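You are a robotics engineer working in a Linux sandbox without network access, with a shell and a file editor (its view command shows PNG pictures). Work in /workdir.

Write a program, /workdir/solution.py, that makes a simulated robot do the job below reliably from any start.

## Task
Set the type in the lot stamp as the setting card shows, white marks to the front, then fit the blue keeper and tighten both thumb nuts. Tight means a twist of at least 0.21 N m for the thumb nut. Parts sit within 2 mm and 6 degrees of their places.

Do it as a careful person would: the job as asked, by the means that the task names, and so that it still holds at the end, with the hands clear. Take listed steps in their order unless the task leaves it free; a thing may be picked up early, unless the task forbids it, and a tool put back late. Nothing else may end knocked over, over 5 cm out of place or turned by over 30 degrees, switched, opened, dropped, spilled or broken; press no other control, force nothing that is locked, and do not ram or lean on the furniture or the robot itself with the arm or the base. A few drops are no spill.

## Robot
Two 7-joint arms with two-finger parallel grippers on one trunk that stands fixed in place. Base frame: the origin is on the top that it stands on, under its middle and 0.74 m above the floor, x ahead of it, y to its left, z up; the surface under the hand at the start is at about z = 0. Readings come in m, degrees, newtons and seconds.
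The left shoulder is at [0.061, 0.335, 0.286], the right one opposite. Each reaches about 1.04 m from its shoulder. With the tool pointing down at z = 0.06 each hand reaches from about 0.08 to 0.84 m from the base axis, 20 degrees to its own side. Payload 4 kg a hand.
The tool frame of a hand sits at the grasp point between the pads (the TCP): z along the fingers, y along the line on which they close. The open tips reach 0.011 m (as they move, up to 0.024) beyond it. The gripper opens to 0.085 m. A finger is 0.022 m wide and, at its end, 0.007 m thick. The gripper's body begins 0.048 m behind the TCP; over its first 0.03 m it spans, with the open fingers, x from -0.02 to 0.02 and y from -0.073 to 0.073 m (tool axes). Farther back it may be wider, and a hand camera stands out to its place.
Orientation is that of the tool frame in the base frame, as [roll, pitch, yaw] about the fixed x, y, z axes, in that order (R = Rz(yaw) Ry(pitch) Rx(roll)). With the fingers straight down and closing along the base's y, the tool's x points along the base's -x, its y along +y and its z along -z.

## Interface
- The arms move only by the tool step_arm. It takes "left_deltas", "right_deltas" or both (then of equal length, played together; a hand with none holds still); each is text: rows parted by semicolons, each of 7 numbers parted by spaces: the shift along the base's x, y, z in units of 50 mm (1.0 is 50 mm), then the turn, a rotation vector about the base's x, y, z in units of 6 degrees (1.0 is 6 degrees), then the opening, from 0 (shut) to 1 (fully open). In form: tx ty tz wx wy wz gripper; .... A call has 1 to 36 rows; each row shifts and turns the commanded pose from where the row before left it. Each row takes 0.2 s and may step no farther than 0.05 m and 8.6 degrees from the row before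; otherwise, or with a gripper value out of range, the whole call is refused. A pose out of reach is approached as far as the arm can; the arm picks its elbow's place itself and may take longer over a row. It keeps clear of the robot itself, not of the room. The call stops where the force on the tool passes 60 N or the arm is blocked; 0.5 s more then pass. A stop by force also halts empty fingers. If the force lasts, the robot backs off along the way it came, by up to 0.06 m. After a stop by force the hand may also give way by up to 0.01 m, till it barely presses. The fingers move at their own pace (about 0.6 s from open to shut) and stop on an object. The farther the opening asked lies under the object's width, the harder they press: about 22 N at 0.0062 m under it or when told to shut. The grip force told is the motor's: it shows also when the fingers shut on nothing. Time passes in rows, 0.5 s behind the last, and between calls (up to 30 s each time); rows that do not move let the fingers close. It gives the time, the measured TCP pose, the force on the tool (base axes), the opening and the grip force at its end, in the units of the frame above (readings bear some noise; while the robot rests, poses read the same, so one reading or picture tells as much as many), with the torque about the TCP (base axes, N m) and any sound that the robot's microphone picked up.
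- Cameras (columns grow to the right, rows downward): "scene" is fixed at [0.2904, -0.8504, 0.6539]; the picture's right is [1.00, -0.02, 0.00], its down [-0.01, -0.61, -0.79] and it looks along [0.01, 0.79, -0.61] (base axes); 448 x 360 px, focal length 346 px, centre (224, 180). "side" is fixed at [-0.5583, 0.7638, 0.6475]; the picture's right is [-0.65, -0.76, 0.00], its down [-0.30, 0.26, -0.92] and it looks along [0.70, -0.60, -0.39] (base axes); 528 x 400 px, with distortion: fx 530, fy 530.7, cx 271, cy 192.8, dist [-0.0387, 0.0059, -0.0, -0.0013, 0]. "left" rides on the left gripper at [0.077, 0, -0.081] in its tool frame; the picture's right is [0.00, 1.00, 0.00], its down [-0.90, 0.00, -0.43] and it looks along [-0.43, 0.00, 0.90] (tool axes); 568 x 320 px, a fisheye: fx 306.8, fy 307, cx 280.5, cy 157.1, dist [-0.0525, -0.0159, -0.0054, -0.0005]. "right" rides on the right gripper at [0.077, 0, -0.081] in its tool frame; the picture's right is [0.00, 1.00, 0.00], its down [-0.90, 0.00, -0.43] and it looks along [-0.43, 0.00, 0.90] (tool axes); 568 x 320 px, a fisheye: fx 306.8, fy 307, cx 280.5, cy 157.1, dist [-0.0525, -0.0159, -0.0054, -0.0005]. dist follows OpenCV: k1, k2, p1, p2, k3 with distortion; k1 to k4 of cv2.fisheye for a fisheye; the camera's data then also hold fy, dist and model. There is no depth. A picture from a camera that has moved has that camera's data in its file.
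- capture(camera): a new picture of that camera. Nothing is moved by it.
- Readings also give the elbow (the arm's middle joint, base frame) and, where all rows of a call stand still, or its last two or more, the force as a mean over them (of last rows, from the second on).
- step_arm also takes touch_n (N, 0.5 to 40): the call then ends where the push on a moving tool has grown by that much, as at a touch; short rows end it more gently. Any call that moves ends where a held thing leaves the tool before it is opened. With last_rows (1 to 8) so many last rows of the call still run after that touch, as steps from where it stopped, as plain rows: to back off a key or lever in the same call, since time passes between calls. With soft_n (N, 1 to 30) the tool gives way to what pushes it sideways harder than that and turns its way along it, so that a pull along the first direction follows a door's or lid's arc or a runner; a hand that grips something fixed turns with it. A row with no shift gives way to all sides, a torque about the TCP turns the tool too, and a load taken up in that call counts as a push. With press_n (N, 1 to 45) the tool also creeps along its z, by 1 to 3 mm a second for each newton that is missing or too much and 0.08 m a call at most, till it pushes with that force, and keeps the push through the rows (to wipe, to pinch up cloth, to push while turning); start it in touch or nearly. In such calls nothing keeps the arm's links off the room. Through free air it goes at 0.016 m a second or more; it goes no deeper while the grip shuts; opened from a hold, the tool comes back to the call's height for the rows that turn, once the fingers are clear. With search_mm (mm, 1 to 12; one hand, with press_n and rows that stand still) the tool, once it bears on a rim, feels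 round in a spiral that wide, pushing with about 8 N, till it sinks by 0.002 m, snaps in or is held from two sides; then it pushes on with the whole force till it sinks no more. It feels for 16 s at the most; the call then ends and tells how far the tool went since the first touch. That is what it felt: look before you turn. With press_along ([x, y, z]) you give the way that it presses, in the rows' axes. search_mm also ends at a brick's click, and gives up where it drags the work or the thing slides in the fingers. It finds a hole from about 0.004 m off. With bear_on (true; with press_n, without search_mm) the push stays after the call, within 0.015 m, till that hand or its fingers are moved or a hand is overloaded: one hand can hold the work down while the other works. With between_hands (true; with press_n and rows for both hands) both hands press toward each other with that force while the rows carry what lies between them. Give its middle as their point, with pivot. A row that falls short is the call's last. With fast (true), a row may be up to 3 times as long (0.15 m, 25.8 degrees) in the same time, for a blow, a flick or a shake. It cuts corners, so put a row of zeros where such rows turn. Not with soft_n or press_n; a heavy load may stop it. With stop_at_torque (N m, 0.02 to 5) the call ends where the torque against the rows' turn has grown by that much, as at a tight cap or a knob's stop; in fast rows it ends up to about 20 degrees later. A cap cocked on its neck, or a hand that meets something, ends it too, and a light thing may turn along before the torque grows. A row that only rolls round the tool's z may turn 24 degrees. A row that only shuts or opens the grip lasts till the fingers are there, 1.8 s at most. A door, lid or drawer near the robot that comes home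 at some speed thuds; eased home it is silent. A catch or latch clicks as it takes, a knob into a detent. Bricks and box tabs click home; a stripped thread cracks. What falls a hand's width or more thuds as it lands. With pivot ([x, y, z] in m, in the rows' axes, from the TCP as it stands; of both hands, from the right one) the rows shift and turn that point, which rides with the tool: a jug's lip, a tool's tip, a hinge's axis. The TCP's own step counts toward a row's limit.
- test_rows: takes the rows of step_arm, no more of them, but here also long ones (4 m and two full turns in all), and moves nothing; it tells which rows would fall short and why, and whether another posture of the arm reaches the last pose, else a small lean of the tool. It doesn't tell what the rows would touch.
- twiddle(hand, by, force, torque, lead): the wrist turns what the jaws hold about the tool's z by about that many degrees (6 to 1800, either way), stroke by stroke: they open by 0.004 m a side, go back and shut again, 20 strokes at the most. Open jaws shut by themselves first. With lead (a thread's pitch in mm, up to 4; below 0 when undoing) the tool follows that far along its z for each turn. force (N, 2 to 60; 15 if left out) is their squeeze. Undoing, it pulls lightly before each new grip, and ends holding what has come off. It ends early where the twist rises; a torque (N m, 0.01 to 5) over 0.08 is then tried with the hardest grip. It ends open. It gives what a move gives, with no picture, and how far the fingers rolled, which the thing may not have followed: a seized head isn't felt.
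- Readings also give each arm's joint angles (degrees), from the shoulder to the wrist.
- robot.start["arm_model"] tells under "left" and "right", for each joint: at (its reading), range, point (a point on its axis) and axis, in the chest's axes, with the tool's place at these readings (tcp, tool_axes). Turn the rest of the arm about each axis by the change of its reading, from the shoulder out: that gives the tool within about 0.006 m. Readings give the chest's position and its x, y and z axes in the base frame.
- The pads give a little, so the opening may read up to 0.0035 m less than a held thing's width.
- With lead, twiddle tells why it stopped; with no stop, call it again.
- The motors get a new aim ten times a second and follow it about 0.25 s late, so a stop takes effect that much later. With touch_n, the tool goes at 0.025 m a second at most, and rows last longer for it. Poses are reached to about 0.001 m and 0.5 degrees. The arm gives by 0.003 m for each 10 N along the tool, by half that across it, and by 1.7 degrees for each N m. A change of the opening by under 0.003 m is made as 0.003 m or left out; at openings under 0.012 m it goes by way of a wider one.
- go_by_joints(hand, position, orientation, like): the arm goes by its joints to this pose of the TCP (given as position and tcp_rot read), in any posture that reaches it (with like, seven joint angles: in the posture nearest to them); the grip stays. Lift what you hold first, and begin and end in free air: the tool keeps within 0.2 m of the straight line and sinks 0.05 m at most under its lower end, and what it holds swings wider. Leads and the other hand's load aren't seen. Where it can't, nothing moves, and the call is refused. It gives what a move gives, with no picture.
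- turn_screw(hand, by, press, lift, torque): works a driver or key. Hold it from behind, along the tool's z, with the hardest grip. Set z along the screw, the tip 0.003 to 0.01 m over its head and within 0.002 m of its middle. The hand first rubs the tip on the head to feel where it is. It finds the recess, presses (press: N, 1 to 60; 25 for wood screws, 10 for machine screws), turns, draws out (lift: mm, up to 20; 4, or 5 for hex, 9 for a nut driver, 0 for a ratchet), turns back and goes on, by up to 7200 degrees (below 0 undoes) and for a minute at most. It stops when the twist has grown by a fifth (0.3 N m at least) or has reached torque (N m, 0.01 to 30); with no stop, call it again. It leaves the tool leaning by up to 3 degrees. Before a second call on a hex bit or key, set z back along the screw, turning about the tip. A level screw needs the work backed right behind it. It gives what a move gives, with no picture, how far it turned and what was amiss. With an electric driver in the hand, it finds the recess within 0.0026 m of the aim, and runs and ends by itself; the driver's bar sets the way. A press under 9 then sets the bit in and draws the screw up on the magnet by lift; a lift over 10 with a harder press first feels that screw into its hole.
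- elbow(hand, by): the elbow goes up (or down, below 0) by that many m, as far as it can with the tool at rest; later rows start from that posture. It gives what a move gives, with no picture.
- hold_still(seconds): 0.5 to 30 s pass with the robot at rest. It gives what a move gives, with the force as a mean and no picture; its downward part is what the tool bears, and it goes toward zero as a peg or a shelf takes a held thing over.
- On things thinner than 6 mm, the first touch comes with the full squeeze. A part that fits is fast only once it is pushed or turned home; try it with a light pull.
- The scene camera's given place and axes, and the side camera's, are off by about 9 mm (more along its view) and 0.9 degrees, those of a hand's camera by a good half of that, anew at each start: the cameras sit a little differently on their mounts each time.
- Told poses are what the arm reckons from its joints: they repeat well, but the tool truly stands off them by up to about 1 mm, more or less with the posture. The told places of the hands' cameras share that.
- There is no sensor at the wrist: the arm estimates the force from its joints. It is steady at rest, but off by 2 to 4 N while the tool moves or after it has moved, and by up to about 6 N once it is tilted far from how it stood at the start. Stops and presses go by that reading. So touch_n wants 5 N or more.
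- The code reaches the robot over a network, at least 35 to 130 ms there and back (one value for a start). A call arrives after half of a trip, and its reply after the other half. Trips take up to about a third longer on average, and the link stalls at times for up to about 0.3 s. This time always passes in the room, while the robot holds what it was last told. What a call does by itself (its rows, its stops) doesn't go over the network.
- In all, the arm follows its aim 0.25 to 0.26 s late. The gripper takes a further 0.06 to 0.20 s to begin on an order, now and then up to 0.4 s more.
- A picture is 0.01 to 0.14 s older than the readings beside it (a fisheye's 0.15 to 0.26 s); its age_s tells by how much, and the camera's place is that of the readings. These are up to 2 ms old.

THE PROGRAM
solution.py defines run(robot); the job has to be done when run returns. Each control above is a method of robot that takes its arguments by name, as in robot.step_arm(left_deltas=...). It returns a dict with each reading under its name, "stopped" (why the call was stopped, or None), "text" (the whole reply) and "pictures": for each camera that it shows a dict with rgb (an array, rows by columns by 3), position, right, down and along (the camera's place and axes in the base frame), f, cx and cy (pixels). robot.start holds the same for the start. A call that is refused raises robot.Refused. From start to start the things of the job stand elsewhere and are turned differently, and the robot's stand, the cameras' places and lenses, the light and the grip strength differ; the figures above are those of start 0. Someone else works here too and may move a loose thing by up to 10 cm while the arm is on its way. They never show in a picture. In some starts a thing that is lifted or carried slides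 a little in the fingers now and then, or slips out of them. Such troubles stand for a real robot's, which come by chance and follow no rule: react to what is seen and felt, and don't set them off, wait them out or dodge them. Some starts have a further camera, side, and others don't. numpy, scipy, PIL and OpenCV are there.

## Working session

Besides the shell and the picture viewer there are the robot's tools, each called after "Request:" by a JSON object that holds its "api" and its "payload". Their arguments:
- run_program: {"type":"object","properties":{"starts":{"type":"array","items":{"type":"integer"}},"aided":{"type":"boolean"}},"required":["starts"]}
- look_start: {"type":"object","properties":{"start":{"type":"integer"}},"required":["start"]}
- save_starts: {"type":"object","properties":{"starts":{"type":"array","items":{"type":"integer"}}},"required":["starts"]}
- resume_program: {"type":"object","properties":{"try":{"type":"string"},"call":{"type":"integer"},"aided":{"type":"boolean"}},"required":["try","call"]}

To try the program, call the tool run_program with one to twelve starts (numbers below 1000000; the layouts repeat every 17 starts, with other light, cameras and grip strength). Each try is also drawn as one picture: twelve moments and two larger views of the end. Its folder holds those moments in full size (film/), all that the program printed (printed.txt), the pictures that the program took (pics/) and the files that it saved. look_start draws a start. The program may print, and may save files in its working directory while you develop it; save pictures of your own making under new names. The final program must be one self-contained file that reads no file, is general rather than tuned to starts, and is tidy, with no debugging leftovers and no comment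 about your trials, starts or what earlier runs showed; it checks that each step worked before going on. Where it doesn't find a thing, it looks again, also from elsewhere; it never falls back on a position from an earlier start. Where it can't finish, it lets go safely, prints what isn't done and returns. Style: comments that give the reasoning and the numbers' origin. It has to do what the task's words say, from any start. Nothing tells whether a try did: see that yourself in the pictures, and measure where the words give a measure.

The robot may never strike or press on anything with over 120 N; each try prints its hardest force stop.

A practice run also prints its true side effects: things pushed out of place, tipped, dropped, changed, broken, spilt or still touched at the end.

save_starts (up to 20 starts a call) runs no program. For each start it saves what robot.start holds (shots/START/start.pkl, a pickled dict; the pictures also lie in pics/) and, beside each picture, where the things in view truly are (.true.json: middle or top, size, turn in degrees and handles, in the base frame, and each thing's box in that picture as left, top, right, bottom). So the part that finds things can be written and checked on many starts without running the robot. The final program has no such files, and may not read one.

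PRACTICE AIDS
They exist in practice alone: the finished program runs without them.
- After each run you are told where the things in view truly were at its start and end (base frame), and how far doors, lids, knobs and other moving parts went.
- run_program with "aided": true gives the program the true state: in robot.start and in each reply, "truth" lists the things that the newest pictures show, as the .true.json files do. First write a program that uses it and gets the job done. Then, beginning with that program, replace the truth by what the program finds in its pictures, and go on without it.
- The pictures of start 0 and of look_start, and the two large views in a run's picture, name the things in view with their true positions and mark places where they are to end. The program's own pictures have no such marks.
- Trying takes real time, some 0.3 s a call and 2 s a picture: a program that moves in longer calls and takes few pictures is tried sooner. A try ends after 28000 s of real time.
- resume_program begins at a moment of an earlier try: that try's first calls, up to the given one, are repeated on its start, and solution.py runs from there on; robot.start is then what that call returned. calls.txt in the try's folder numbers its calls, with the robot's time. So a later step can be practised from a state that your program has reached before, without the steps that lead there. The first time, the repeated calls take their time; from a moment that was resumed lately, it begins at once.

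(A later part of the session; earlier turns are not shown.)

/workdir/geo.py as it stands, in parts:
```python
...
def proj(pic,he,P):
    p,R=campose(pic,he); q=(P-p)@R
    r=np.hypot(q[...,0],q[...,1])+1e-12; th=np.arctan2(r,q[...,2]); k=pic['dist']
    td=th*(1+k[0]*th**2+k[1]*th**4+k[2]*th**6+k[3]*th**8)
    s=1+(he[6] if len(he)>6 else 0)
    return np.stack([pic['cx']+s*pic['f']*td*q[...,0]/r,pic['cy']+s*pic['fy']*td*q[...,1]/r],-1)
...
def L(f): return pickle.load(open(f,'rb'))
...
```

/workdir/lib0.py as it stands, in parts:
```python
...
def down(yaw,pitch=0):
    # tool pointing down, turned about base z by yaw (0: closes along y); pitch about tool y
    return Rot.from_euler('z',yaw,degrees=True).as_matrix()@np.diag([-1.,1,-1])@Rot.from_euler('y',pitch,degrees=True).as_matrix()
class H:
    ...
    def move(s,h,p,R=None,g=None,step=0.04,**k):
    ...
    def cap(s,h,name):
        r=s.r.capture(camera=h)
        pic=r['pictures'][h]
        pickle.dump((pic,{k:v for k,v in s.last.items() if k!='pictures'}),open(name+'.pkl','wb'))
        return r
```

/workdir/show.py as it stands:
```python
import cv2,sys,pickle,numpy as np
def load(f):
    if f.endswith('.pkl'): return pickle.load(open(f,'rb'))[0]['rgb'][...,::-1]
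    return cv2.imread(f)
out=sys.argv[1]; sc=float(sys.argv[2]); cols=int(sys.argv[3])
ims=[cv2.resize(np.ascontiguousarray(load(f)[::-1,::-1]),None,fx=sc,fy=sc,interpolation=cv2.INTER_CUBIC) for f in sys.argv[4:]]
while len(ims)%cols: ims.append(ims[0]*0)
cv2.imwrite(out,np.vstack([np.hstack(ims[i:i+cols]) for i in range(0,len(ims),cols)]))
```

View /workdir/pics/a.png

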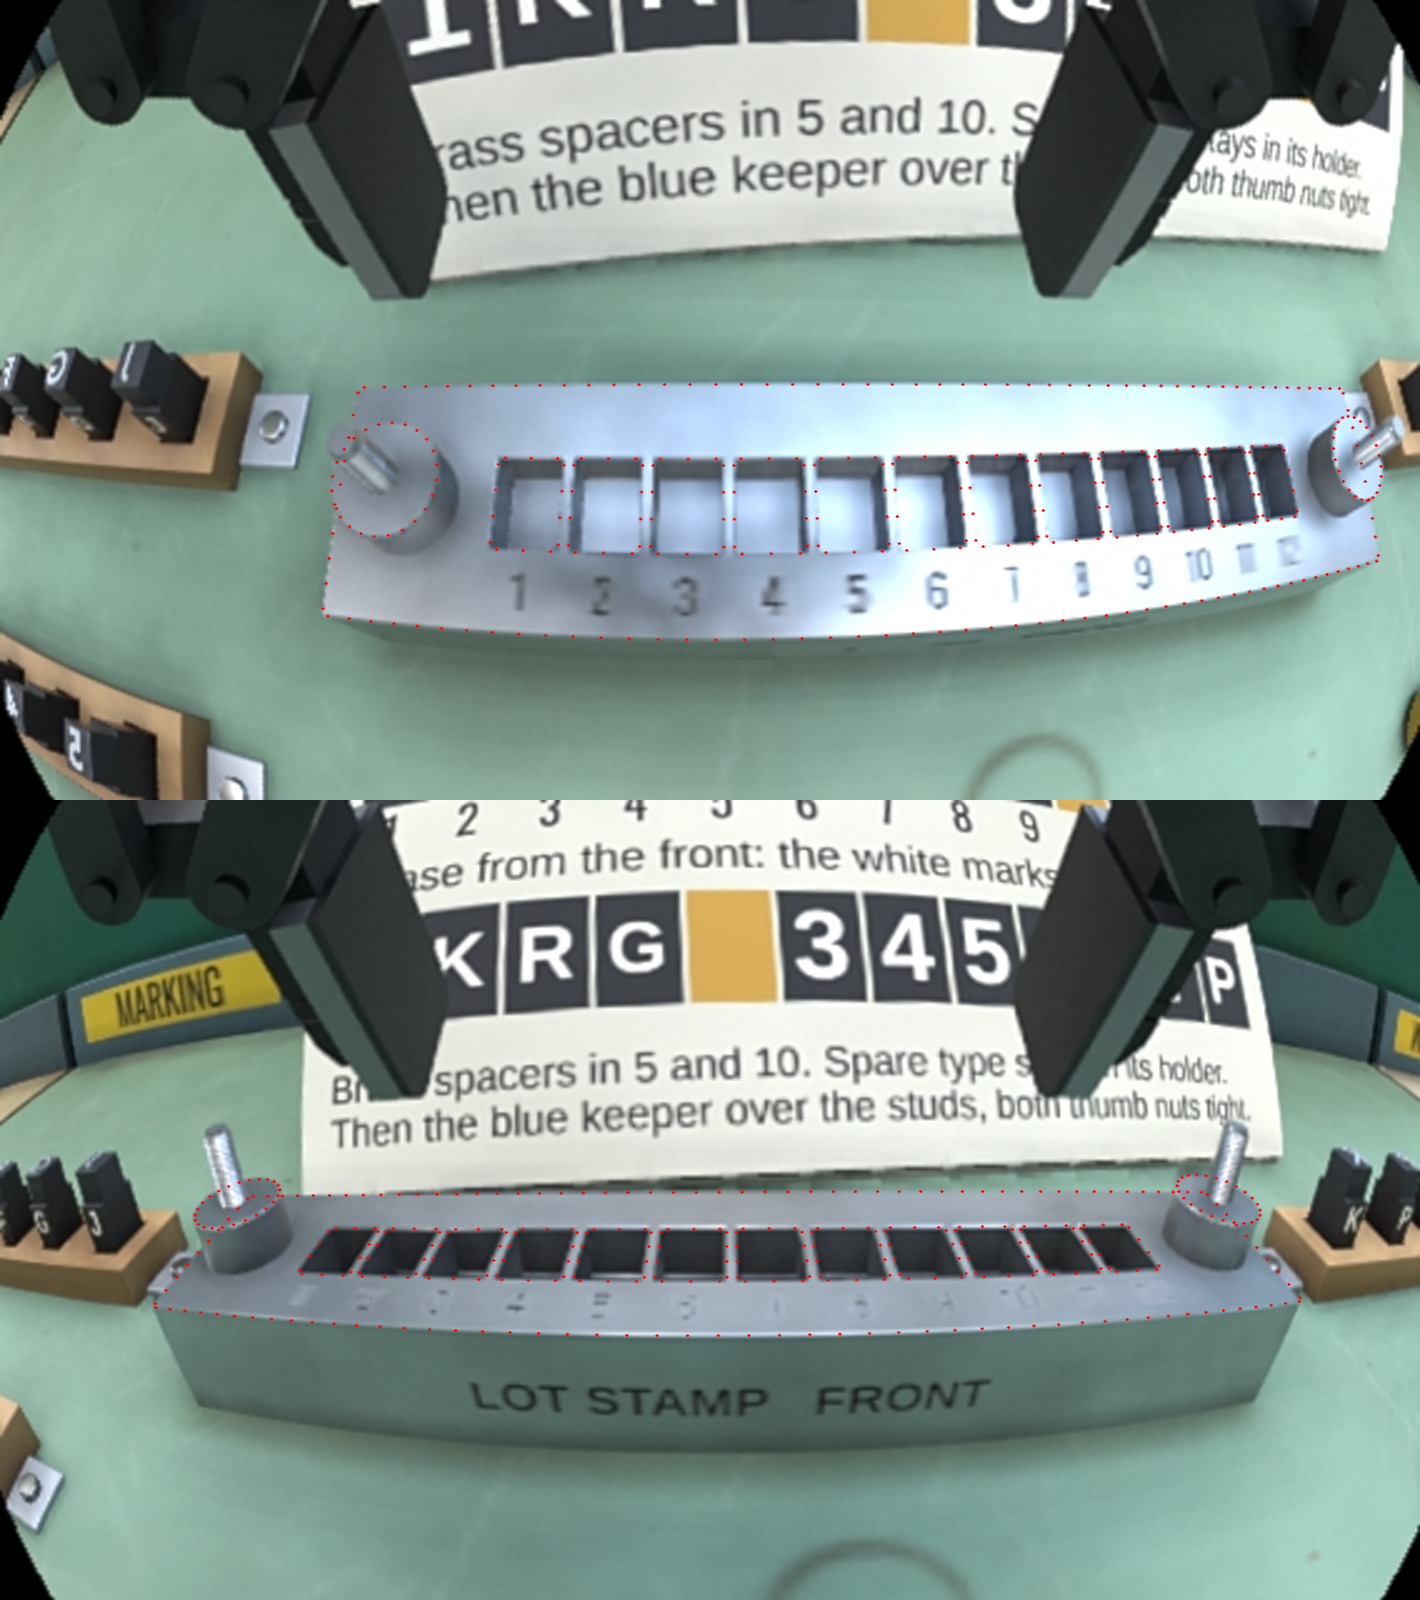

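```bash
cd /workdir
cat lib0.py > solution.py; cat >> solution.py <<'E'
def run(robot):
    h=H(robot)
    h.move('right',[0.30,-0.55,0.35],down(0))
    def shot(hand,name):
        h.last=robot.hold_still(seconds=0.5); h.cap(hand,name)
    h.move('left',[0.38,0.0,0.2],down(0))
    for n,p,R in [('s0',[0.27,-0.003,0.07],down(0)),('s1',[0.26,-0.003,0.07],down(90)),('s2',[0.26,-0.003,0.075],down(94,-40)),('s3',[0.27,-0.003,0.075],down(4,-30)),('s4',[0.26,-0.003,0.075],down(200,-20)),
        ('k0',[0.20,-0.10,0.09],down(-8)),('k1',[0.20,-0.18,0.09],down(-8)),('k2',[0.19,-0.14,0.10],down(172)),('k3',[0.19,-0.02,0.06],down(82)),
        ('n0',[0.28,-0.24,0.05],down(90)),('n1',[0.28,-0.24,0.05],down(20,-30)),('n2',[0.29,-0.24,0.05],down(20,10)),
        ('u',[0.36,0.0,0.15],down(0)),('b0',[0.36,0.092,0.095],down(0,-40)),('b1',[0.375,0.07,0.10],down(90,-35)),
        ('h0',[0.405,0.27,0.085],down(0)),('h1',[0.42,0.27,0.075],down(0,-30)),('h2',[0.405,0.186,0.075],down(90,-40)),('h3',[0.405,0.228,0.08],down(90)),('h4',[0.405,0.27,0.08],down(180,-20)),
        ('u',[0.36,0.0,0.3],down(0)),('d0',[0.42,-0.10,0.32],down(0,-15)),('d1',[0.40,-0.10,0.25],down(0,-35)),('d2',[0.36,0.2,0.25],down(-45,-35))]:
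        h.move('left',p,R)
        if n!='u': shot('left',n)
    h.move('left',[0.33,0.10,0.15],down(0))
    for g in (1,.8,.6,.4,.25,.15,0):
        h.move('left',[0.33,0.10,0.15],down(0),g=g); h.last=robot.hold_still(seconds=1);shot('left','g%03d'%(g*100)); print(g,h.last['left_grip_width'])
    h.move('left',[0.36,0.10,0.15],down(0),g=1)
    h.move('right',[0.36,-0.25,0.15],down(-90,-60)); h.move('right',[0.36,-0.25,0.15],down(-90,-60))
    r=robot.test_rows(left_deltas='0 0 -1 0 0 0 1;-3 4 0 0 0 0 1;0 0 0 0 0 -20 1');print({k:v for k,v in r.items() if k!='truth'})
    r=robot.test_rows(left_deltas='0 0 -1 0 0 0 1;0 0 0 0 0 20 1;0 0 0 0 0 20 1');print({k:v for k,v in r.items() if k!='truth'})
    r=robot.test_rows(left_deltas='0 0 -1 0 0 0 1;0 0 0 0 0 -20 1;0 0 0 0 0 -10 1');print({k:v for k,v in r.items() if k!='truth'})
    h.move('right',[0.36,-0.25,0.15],down(-90,0)); h.move('right',[0.36,-0.25,0.15],down(0,0));h.move('right',[0.36,-0.10,0.12],down(90,-60)); 
E
```

```text
(no output)
```

Request:
{"api": "run_program", "payload": {"starts": [0], "aided": true}}

```text
start 0: the program ran to its end; ended at 117 s after 108 calls; force stops 0; side effects: none; picture: runs/005_start0/film.png
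truly, at the start (base frame, m): letter p type middle [0.405, -0.288, 0.027], turned -90.0 degrees; figure seven type middle [0.405, 0.354, 0.027], turned -90.0 degrees; brass spacer middle [0.363, -0.493, 0.017], turned 179.0 degrees; figure two type middle [0.295, 0.312, 0.027], turned -90.0 degrees; figure five type middle [0.295, 0.186, 0.027], turned -90.0 degrees; figure four type middle [0.295, 0.228, 0.027], turned -90.0 degrees; figure three type middle [0.295, 0.27, 0.027], turned -90.0 degrees; brass spacer middle [0.261, -0.003, 0.017], turned 4.0 degrees; letter g type middle [0.405, 0.228, 0.027], turned -90.0 degrees; letter r type middle [0.405, -0.33, 0.027], turned -90.0 degrees; letter k type middle [0.405, -0.246, 0.027], turned -90.0 degrees; figure one type middle [0.295, 0.354, 0.027], turned -90.0 degrees; keeper plate middle [0.19, -0.144, 0.004], turned 82.0 degrees; thumb nut middle [0.281, -0.24, 0.008], turned -113.0 degrees; thumb nut middle [0.285, -0.316, 0.008], turned -78.0 degrees; letter j type middle [0.405, 0.186, 0.027], turned -90.0 degrees
truly, at the end (base frame, m): letter p type middle [0.405, -0.288, 0.027], turned -90.0 degrees; figure seven type middle [0.405, 0.354, 0.027], turned -90.0 degrees; brass spacer middle [0.363, -0.493, 0.017], turned 179.0 degrees; figure two type middle [0.295, 0.312, 0.027], turned -90.0 degrees; figure five type middle [0.295, 0.186, 0.027], turned -90.0 degrees; figure four type middle [0.295, 0.228, 0.027], turned -90.0 degrees; figure three type middle [0.295, 0.27, 0.027], turned -90.0 degrees; brass spacer middle [0.261, -0.003, 0.017], turned 4.0 degrees; letter g type middle [0.405, 0.228, 0.027], turned -90.0 degrees; letter r type middle [0.405, -0.33, 0.027], turned -90.0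 degrees; letter k type middle [0.405, -0.246, 0.027], turned -90.0 degrees; figure one type middle [0.295, 0.354, 0.027], turned -90.0 degrees; keeper plate middle [0.19, -0.144, 0.004], turned 82.0 degrees; thumb nut middle [0.281, -0.24, 0.008], turned -113.0 degrees; thumb nut middle [0.285, -0.316, 0.008], turned -78.0 degrees; letter j type middle [0.405, 0.186, 0.027], turned -90.0 degrees
 [0.9, -0.9, -0.4] None [] 76.3
left to [0.33 0.1  0.15] got [0.3297, 0.0996, 0.151] [-179.7, -0.2, -180.0] [0.4, 1.2, -0.1] None [] 77.1
1 0.0852
left to [0.33 0.1  0.15] got [0.3306, 0.1002, 0.15] [179.8, 0.3, -180.0] [0.5, 0.9, 0.7] None [] 81.0
0.8 0.0684
left to [0.33 0.1  0.15] got [0.3297, 0.1, 0.1502] [-179.7, -0.2, 180.0] [1.5, -0.4, 0.2] None [] 84.9
0.6 0.0512
left to [0.33 0.1  0.15] got [0.3296, 0.1, 0.1501] [179.8, 0.3, 180.0] [1.5, -0.9, -0.3] None [] 88.8
0.4 0.0343
left to [0.33 0.1  0.15] got [0.3305, 0.0999, 0.15] [179.8, -0.2, 180.0] [0.9, -0.2, 0.5] None [] 92.7
0.25 0.0211
left to [0.33 0.1  0.15] got [0.3304, 0.1, 0.15] [-179.7, -0.2, -180.0] [0.6, 1.2, 0.8] None [] 96.6
0.15 0.0124
left to [0.33 0.1  0.15] got [0.3294, 0.0997, 0.1499] [-180.0, 0.2, 180.0] [2.6, -0.6, 1.0] None [] 100.5
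0 0.0
left to [0.36 0.1  0.15] got [0.3603, 0.1001, 0.1491] [179.8, -0.1, 180.0] [-0.3, 1.9, 0.2] None [] 104.4
right to [ 0.36 -0.25  0.15] got [0.3471, -0.306, 0.1868] [-168.2, 49.3, 114.9] [1.2, 1.3, 0.5] None [] 108.6
right to [ 0.36 -0.25  0.15] got [0.3538, -0.2785, 0.1682] [-173.0, 55.2, 103.7] [0.4, -1.8, 1.5] None [] 110.7
{'stopped': None, 'text': 'left hand would fall short: row 2, 3 (row 2: joint 4 at its end (1 is at the shoulder); short by 0.056 m and 0.0 degrees; no clear posture reaches the last pose from here; it does with the tool turned by [8.0, 13.0, 0.0] degrees about the base axes)', 'left hand would fall short': 'row 2, 3 (row 2: joint 4 at its end (1 is at the shoulder); short by 0.056 m and 0.0 degrees; no clear posture reaches the last pose from here; it does with the tool turned by [8.0, 13.0, 0.0] degrees about the base axes)', 'pictures': {}}
{'stopped': None, 'text': 'left hand would fall short: row 3 (row 3: the arm would meet the other arm; short by 0.0 m and 28.0 degrees; another posture of the arm reaches the last pose)', 'left hand would fall short': 'row 3 (row 3: the arm would meet the other arm; short by 0.0 m and 28.0 degrees; another posture of the arm reaches the last pose)', 'pictures': {}}
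{'stopped': None, 'text': 'every row is in reach', 'every row is in reach': '', 'pictures': {}}
right to [ 0.36 -0.25  0.15] got [0.3602, -0.2496, 0.1502] [-180.0, 0.0, 89.8] [-0.3, 1.3, 0.9] None [] 113.0
right to [ 0.36 -0.25  0.15] got [0.3603, -0.2497, 0.1502] [179.9, 0.0, -180.0] [0.1, 0.3, 0.7] None [] 116.0
right to [ 0.36 -0.1   0.12] got [0.3599, -0.2424, 0.1498] [178.7, 1.8, -176.9] [0.3, 0.2, -1.0] None [] 116.9
```

```bash
cd /workdir; d=runs/005_start0; python3 show.py pics/a.png 0.95 3 $d/s[2-4].pkl $d/k[013].pkl $d/n[01].pkl $d/b0.pkl $d/h[124].pkl $d/d[012].pkl
```

```text
(no output)
```

View /workdir/pics/a.png

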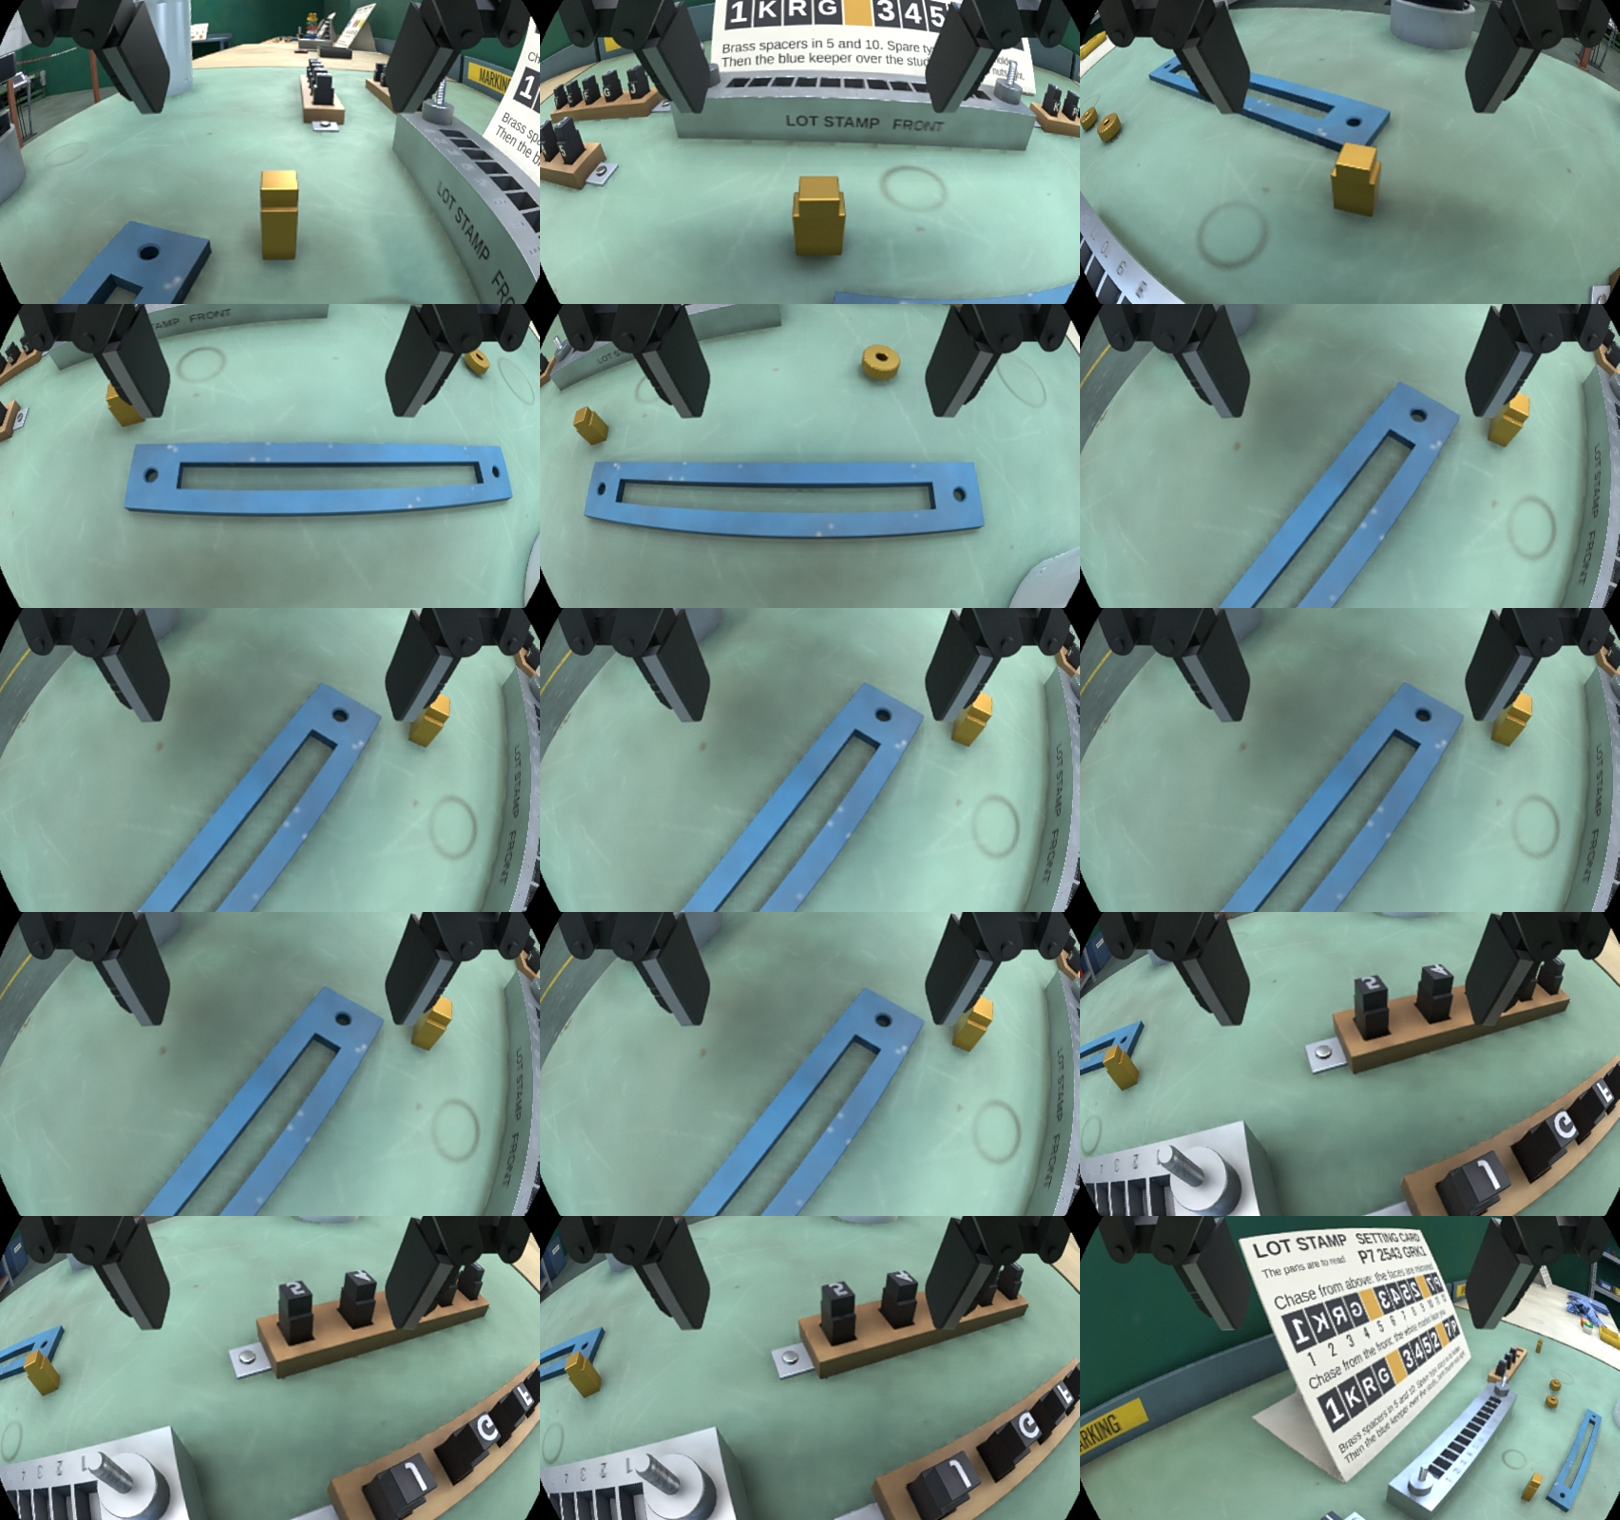

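```bash
cd /workdir; d=runs/005_start0; head -30 $d/printed.txt | cut -c1-220; python3 -c "
from geo import *
for n in 's0 s1 s2 s3 s4 k0 k1 k2 k3 n0 h1 h4 d0 d2'.split():
    l=L('$d/'+n+'.pkl')[1]; print(n,l['left_joint angles'],[v for k,v in l.items() if 'allow' in k])
"
```

```text
right to [ 0.3  -0.55  0.35] got [0.3008, -0.5494, 0.3499] [-180.0, 0.1, -180.0] [0.5, 2.9, -0.1] None [] 2.9
left to [0.38 0.   0.2 ] got [0.3797, -0.0003, 0.1998] [179.9, 0.0, -180.0] [1.5, 0.6, 1.5] None [] 4.2
left to [ 0.27  -0.003  0.07 ] got [0.2704, -0.0034, 0.0696] [-180.0, 0.0, -180.0] [1.8, 1.2, 1.6] None [] 5.8
left to [ 0.26  -0.003  0.07 ] got [0.2597, -0.0025, 0.07] [-179.9, 0.1, -90.0] [3.7, 0.5, -0.1] None [] 9.8
left to [ 0.26  -0.003  0.075] got [0.2601, -0.004, 0.0753] [-179.8, 39.8, -86.0] [3.1, -2.3, 1.8] None [] 12.8
left to [ 0.27  -0.003  0.075] got [0.2713, -0.0028, 0.0745] [179.9, 30.0, -175.8] [0.9, -1.5, -0.1] None [] 16.9
left to [ 0.26  -0.003  0.075] got [0.261, -0.0018, 0.0751] [-179.8, 19.8, 19.8] [0.3, 1.2, 0.3] None [] 22.9
left to [ 0.2  -0.1   0.09] got [0.1986, -0.1001, 0.0885] [179.8, 0.1, 172.0] [3.5, 2.2, 1.7] None [] 28.5
left to [ 0.2  -0.18  0.09] got [0.2002, -0.1799, 0.0896] [179.6, 0.1, 171.9] [1.0, -0.4, 0.1] None [] 30.6
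left to [ 0.19 -0.14  0.1 ] got [0.1907, -0.1409, 0.0993] [180.0, -0.2, -7.8] [1.0, -0.1, 0.4] None [] 36.9
left to [ 0.19 -0.02  0.06] got [0.1886, -0.0664, 0.0746] [-179.8, 0.1, -63.0] [1.1, -0.3, 1.1] None [] 40.1
left to [ 0.28 -0.24  0.05] got [0.1884, -0.0696, 0.0746] [-179.8, 0.1, -62.9] [1.3, 0.2, 1.1] None [] 42.0
left to [ 0.28 -0.24  0.05] got [0.1875, -0.0705, 0.0745] [179.7, 0.3, -62.8] [1.9, -0.2, 0.6] None [] 43.8
left to [ 0.29 -0.24  0.05] got [0.1874, -0.0706, 0.0746] [179.7, 0.3, -62.9] [1.8, -0.2, 0.7] None [] 45.7
left to [0.36 0.   0.15] got [0.1874, -0.0706, 0.0745] [179.7, 0.3, -62.9] [1.9, -0.2, 0.6] None [] 47.5
left to [0.36  0.092 0.095] got [0.1875, -0.0705, 0.0745] [179.7, 0.3, -62.9] [1.9, -0.2, 0.6] None [] 48.2
left to [0.375 0.07  0.1  ] got [0.1874, -0.0706, 0.0746] [179.7, 0.3, -62.9] [1.8, -0.1, 0.6] None [] 50.1
left to [0.405 0.27  0.085] got [0.1875, -0.0706, 0.0746] [179.7, 0.3, -62.9] [1.9, -0.1, 0.6] None [] 51.9
left to [0.42  0.27  0.075] got [0.1875, -0.0706, 0.0746] [179.7, 0.3, -62.9] [1.8, -0.1, 0.6] None [] 53.8
left to [0.405 0.186 0.075] got [0.1875, -0.0694, 0.0746] [179.3, 0.6, -62.9] [2.0, -1.0, 2.2] None [] 55.6
left to [0.405 0.228 0.08 ] got [0.1876, -0.0686, 0.0744] [179.3, 0.6, -62.9] [2.2, -1.8, 1.7] None [] 57.4
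left to [0.405 0.27  0.08 ] got [0.3385, 0.166, 0.0789] [177.2, 14.4, -18.8] [1.3, -0.1, 1.3] None [] 60.7
left to [0.36 0.   0.3 ] got [0.3381, 0.1644, 0.0788] [177.4, 14.3, -18.9] [1.7, 0.0, 1.0] None [] 62.5
left to [ 0.42 -0.1   0.32] got [0.3376, 0.1625, 0.0797] [177.9, 14.5, -19.3] [1.9, 1.4, -0.1] None [] 63.3
left to [ 0.4  -0.1   0.25] got [0.3376, 0.1603, 0.081] [177.9, 14.5, -19.8] [2.3, 2.5, -0.4] None [] 65.1
left to [0.36 0.2  0.25] got [0.36, 0.2, 0.2516] [-179.7, 35.1, 135.1] [0.0, -0.7, -3.3] None [] 70.9
left to [0.33 0.1  0.15] got [0.3298, 0.1004, 0.1487] [179.6, -0.2, -179.9] [0.9, -0.9, -0.4] None [] 76.3
left to [0.33 0.1  0.15] got [0.3297, 0.0996, 0.151] [-179.7, -0.2, -180.0] [0.4, 1.2, -0.1] None [] 77.1
1 0.0852
left to [0.33 0.1  0.15] got [0.3306, 0.1002, 0.15] [179.8, 0.3, -180.0] [0.5, 0.9, 0.7] None [] 81.0
s0 [39.6, 34.9, -25.2, 114.3, 24.5, 35.9, 99.0] []
s1 [58.8, 31.4, -0.2, 116.1, 0.4, 32.5, 30.9] []
s2 [73.1, 54.9, 9.3, 78.7, 5.8, 84.5, 18.4] []
s3 [84.3, 33.9, 5.1, 124.8, 58.4, 32.3, 42.6] []
s4 [34.5, 37.0, -14.6, 109.8, 166.3, -43.0, 123.9] []
k0 [100.5, 40.7, 43.9, 103.9, 144.1, -50.3, -31.5] []
k1 [99.0, 48.0, 43.2, 87.5, 143.8, -59.1, -38.2] []
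k2 [91.0, 39.1, 26.1, 95.5, 159.2, -50.3, 131.1] []
k3 [76.0, 33.3, 5.5, 110.5, 175.2, -36.6, 175.4] []
n0 [76.1, 33.5, 5.5, 109.9, 175.2, -36.9, 175.3] []
h1 [75.6, 33.7, 5.1, 109.6, 174.8, -37.2, 175.7] []
h4 [25.1, 32.3, -1.6, 114.6, 175.0, -47.1, 175.8] []
d0 [26.0, 32.4, -1.5, 114.1, 175.5, -47.6, 175.0] []
d2 [5.5, -9.8, 3.9, 138.3, 134.8, -33.3, 78.2] []
```

```bash
cd /workdir; cat > kin.py <<'E'
from geo import *
S=pickle.load(open('shots/0/start.pkl','rb'))
class Kin:
    def __init__(s,h):
        m=S['arm_model'][h]; s.at=np.radians(m['at']); s.lim=np.radians(m['range']); s.pt=np.array(m['point'])+S['chest position']; s.ax=np.array(m['axis']); s.ax/=np.linalg.norm(s.ax,axis=1)[:,None]
        s.tcp=np.array(m['tcp'])+S['chest position']; s.R=np.array(m['tool_axes']).T
    def fk(s,q):
        R=np.eye(3);t=np.zeros(3);P=[];A=[]
        for a,p,d in zip(s.ax,s.pt,q-s.at):
            P.append(R@p+t);A.append(R@a); r=cv2.Rodrigues(a*d)[0]; t=t+R@(p-r@p); R=R@r
        p=R@s.tcp+t; P=np.array(P);A=np.array(A)
        return p,R@s.R,np.vstack([np.cross(A,p-P).T,A.T])
    def follow(s,q,p1,R1,W=np.ones(7),cen=0):
        p0,R0,_=s.fk(q); w=Rot.from_matrix(R1@R0.T).as_rotvec(); n=20
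        for i in range(1,n+1):
            p=p0+(p1-p0)*i/n; R=cv2.Rodrigues(w*i/n)[0]@R0
            for it in range(2):
                pc,Rc,J=s.fk(q); e=np.r_[p-pc,cv2.Rodrigues(R@Rc.T)[0].ravel()]
                q=q+W*(J.T@np.linalg.solve((J*W)@J.T+1e-5*np.eye(6),e))
        return q
if __name__=='__main__':
    k=Kin('left'); np.set_printoptions(suppress=True,linewidth=200,precision=1)
    fs=['runs/004_start0/c%02d.pkl'%i for i in range(11)]+['runs/004_start0/t%d.pkl'%i for i in (1,2,4,5,6)]+['runs/005_start0/%s.pkl'%n for n in 's0 s1 s2 s3 s4 k0 k1 k2'.split()]
    prev=None
    for f in fs:
        l=L(f)[1]; q=np.radians(l['left_joint angles']); p=np.array(l['left_position']); R=Rot.from_euler('xyz',l['left_tcp_rot'],degrees=True).as_matrix()
        pf,Rf,_=k.fk(q)
        if prev is not None: print(f[-8:],(pf-p)*1000,np.degrees(q),np.degrees(k.follow(prev,p,R)-q))
        prev=q
E
python3 kin.py
```

```text
/c01.pkl [-0.3 -0.2  0.5] [ 36.4  43.5 -25.5  85.2  20.9  56.  112.5] [-0.4  0.2 -0.7 -0.1  0.6  0.2 -0.5]
/c02.pkl [ 0.  -0.3  0.2] [ 39.1  36.6 -14.8  95.7  11.6  49.2  76.1] [ 0.4 -0.1  0.7  0.1 -0.6 -0.1  0.5]
/c03.pkl [-0.4 -0.1  0.4] [47.3 35.4 -1.9 96.4  1.3 48.3 40.4] [-0.6  0.1 -0.8  0.   0.6 -0.2 -0.5]
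/c04.pkl [-0.7  0.2 -0.1] [ 33.5  28.1  -3.2 114.    2.2  38.1  52. ] [ 0.6 -0.1  0.9  0.  -0.7 -0.1  0.7]
/c05.pkl [0.  0.2 0.6] [53.5 35.2  6.8 96.5 14.4 67.7 34.8] [-0.9  0.1 -1.3 -0.1  0.6  0.1 -0.6]
/c06.pkl [ 0.1 -0.2  0.1] [ 26.3  41.1 -36.4  95.6  29.7  53.2 150.8] [ 0.4 -0.2  0.7  0.  -0.6 -0.2  0.5]
/c07.pkl [-0.2 -0.2 -0.1] [ 12.1  57.  -69.5  94.4  56.   70.5 175.5] [  7.9 -11.5  21.4   0.3 -17.6 -12.5  13.3]
/c08.pkl [0.7 0.1 0.3] [ 26.5  65.1 -71.2  75.1  60.9  80.  175.4] [ 1.1 -2.6  5.1 -0.  -4.4 -3.1  2.1]
/c09.pkl [-0.5 -0.9  0.4] [ 68.1  34.3 -10.  119.7  71.2  42.1  42.3] [-25.1  10.2 -37.6  -0.8  12.   24.1  -6.9]
/c10.pkl [-0.1  0.3  0. ] [ 16.3  51.1 -50.6  67.6  20.1  87.1 119.3] [ 4.  -3.4 11.   0.1 -7.7 -1.6  5.8]
0/t1.pkl [-0.  -0.3  0.1] [-43.6  23.6 -46.9 140.   36.8  28.6  55.6] [ 18.3  -5.4  24.1   0.6 -20.1  -4.9  22.4]
0/t2.pkl [-0.2 -0.   0.3] [-31.5  27.9 -33.6 142.7  49.1  20.4  43.7] [-0.2  0.1 -0.1 -0.   0.1  0.  -0.1]
0/t4.pkl [-0.2  0.   0.2] [-56.   18.  -59.9 137.   26.6  36.6  65.6] [ 1.4 -0.6  1.9 -0.  -1.2 -0.4  1.4]
0/t5.pkl [ 0.2 -0.1  0.5] [  9.9  35.  -45.2 106.6  31.5  51.4  19.9] [-0.7  0.5 -1.2  0.   1.   0.4 -0.9]
0/t6.pkl [-0.1  0.1 -0.2] [ 12.2  39.8 -42.  109.1  36.4  45.6  15.9] [ 0.4 -0.3  0.7  0.1 -0.6 -0.4  0.5]
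0/s0.pkl [ 0.1 -0.1  0.2] [ 39.6  34.9 -25.2 114.3  24.5  35.9  99. ] [-20.5  14.4 -35.5  -0.7  31.3  17.1 -28.9]
0/s1.pkl [-0.4 -0.4  0.4] [ 58.8  31.4  -0.2 116.1   0.4  32.5  30.9] [ 0.1  0.1  0.2  0.  -0.1 -0.   0.2]
0/s2.pkl [-0.6  0.   0.2] [73.1 54.9  9.3 78.7  5.8 84.5 18.4] [-0.6 -0.  -1.1 -0.1  0.7  0.  -0.6]
0/s3.pkl [-0.5 -0.4  0.1] [ 84.3  33.9   5.1 124.8  58.4  32.3  42.6] [-0.  0.  0. -0.  0.  0.  0.]
0/s4.pkl [0.  0.2 0.1] [ 34.5  37.  -14.6 109.8 166.3 -43.  123.9] [-24.9  14.1 -41.7  -0.9  43.4  -4.1 -41.4]
0/k0.pkl [-0.5 -0.2  0.2] [100.5  40.7  43.9 103.9 144.1 -50.3 -31.5] [-1.2 -0.6 -2.  -0.   1.6  0.9 -1.3]
0/k1.pkl [ 0.2 -0.1  0.6] [ 99.   48.   43.2  87.5 143.8 -59.1 -38.2] [ 0.   0.1  0.   0.1 -0.1  0.   0.1]
0/k2.pkl [ 0.5  0.2 -0.2] [ 91.   39.1  26.1  95.5 159.2 -50.3 131.1] [-18.7  -1.5 -29.6  -0.8  24.    2.5 -20.6]
```

```bash
cd /workdir; cat > m1.py <<'E'
from geo import *
he=np.load('he_left0.npy')
def plane(pic,O,U,V,nu,nv,res=0.0002,grid=0.005,gam=1):
    u=np.arange(nu[0],nu[1],res);v=np.arange(nv[1],nv[0],-res)
    P=np.array(O)+u[None,:,None]*np.array(U)+v[:,None,None]*np.array(V)
    uv=proj(pic,he,P).astype(np.float32)
    im=cv2.remap(np.ascontiguousarray(pic['rgb'][...,::-1]),uv[...,0],uv[...,1],cv2.INTER_CUBIC)
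    im=(255*(im/255.)**gam).astype(np.uint8)
    for a in np.arange(np.ceil(nu[0]/grid),nu[1]/grid):
        for b in np.arange(np.ceil(nv[0]/grid),nv[1]/grid):
            cv2.circle(im,(round((a*grid-nu[0])/res),round((nv[1]-b*grid)/res)),2 if a==0 or b==0 else 1,(0,0,255),-1)
    return im
def tool(l,h='left'):
    return np.array(l[h+'_position']),Rot.from_euler('xyz',l[h+'_tcp_rot'],degrees=True).as_matrix()
if __name__=='__main__':
    ims=[]
    for g in (100,60,25,0):
        pic,l=L('runs/005_start0/g%03d.pkl'%g); p,R=tool(l)
        ims.append(plane(pic,p+R[:,0]*.011,R[:,1],-R[:,2],(-.01,.07),(-.03,.03),gam=.6))
    print(R.T@(pic['position']-p),R.T@pic['along'])
    row2=[]
    for f,O,U in [('runs/005_start0/s3.pkl',(.261-.007,-.003,0),(.07,-1,0)),('runs/005_start0/s2.pkl',(.261,-.003-.01,0),(1,.07,0)),('runs/004_start0/t0.pkl',(.295-.01,.354,0),(0,-1,0)),('runs/004_start0/t1.pkl',(.295,.354-.007,0),(1,0,0))]:
        row2.append(plane(L(f)[0],O,U,(0,0,1),(-.02,.02),(-.005,.055),res=.0001,gam=.6))
    cv2.imwrite('pics/a.png',np.vstack([np.hstack(ims)[:,:1600],np.hstack(row2)[:,:1600]]))
E
python3 m1.py
```

```text
[ 0.07711748  0.0005     -0.08106968] [-0.43075228  0.0015      0.9025091 ]
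```

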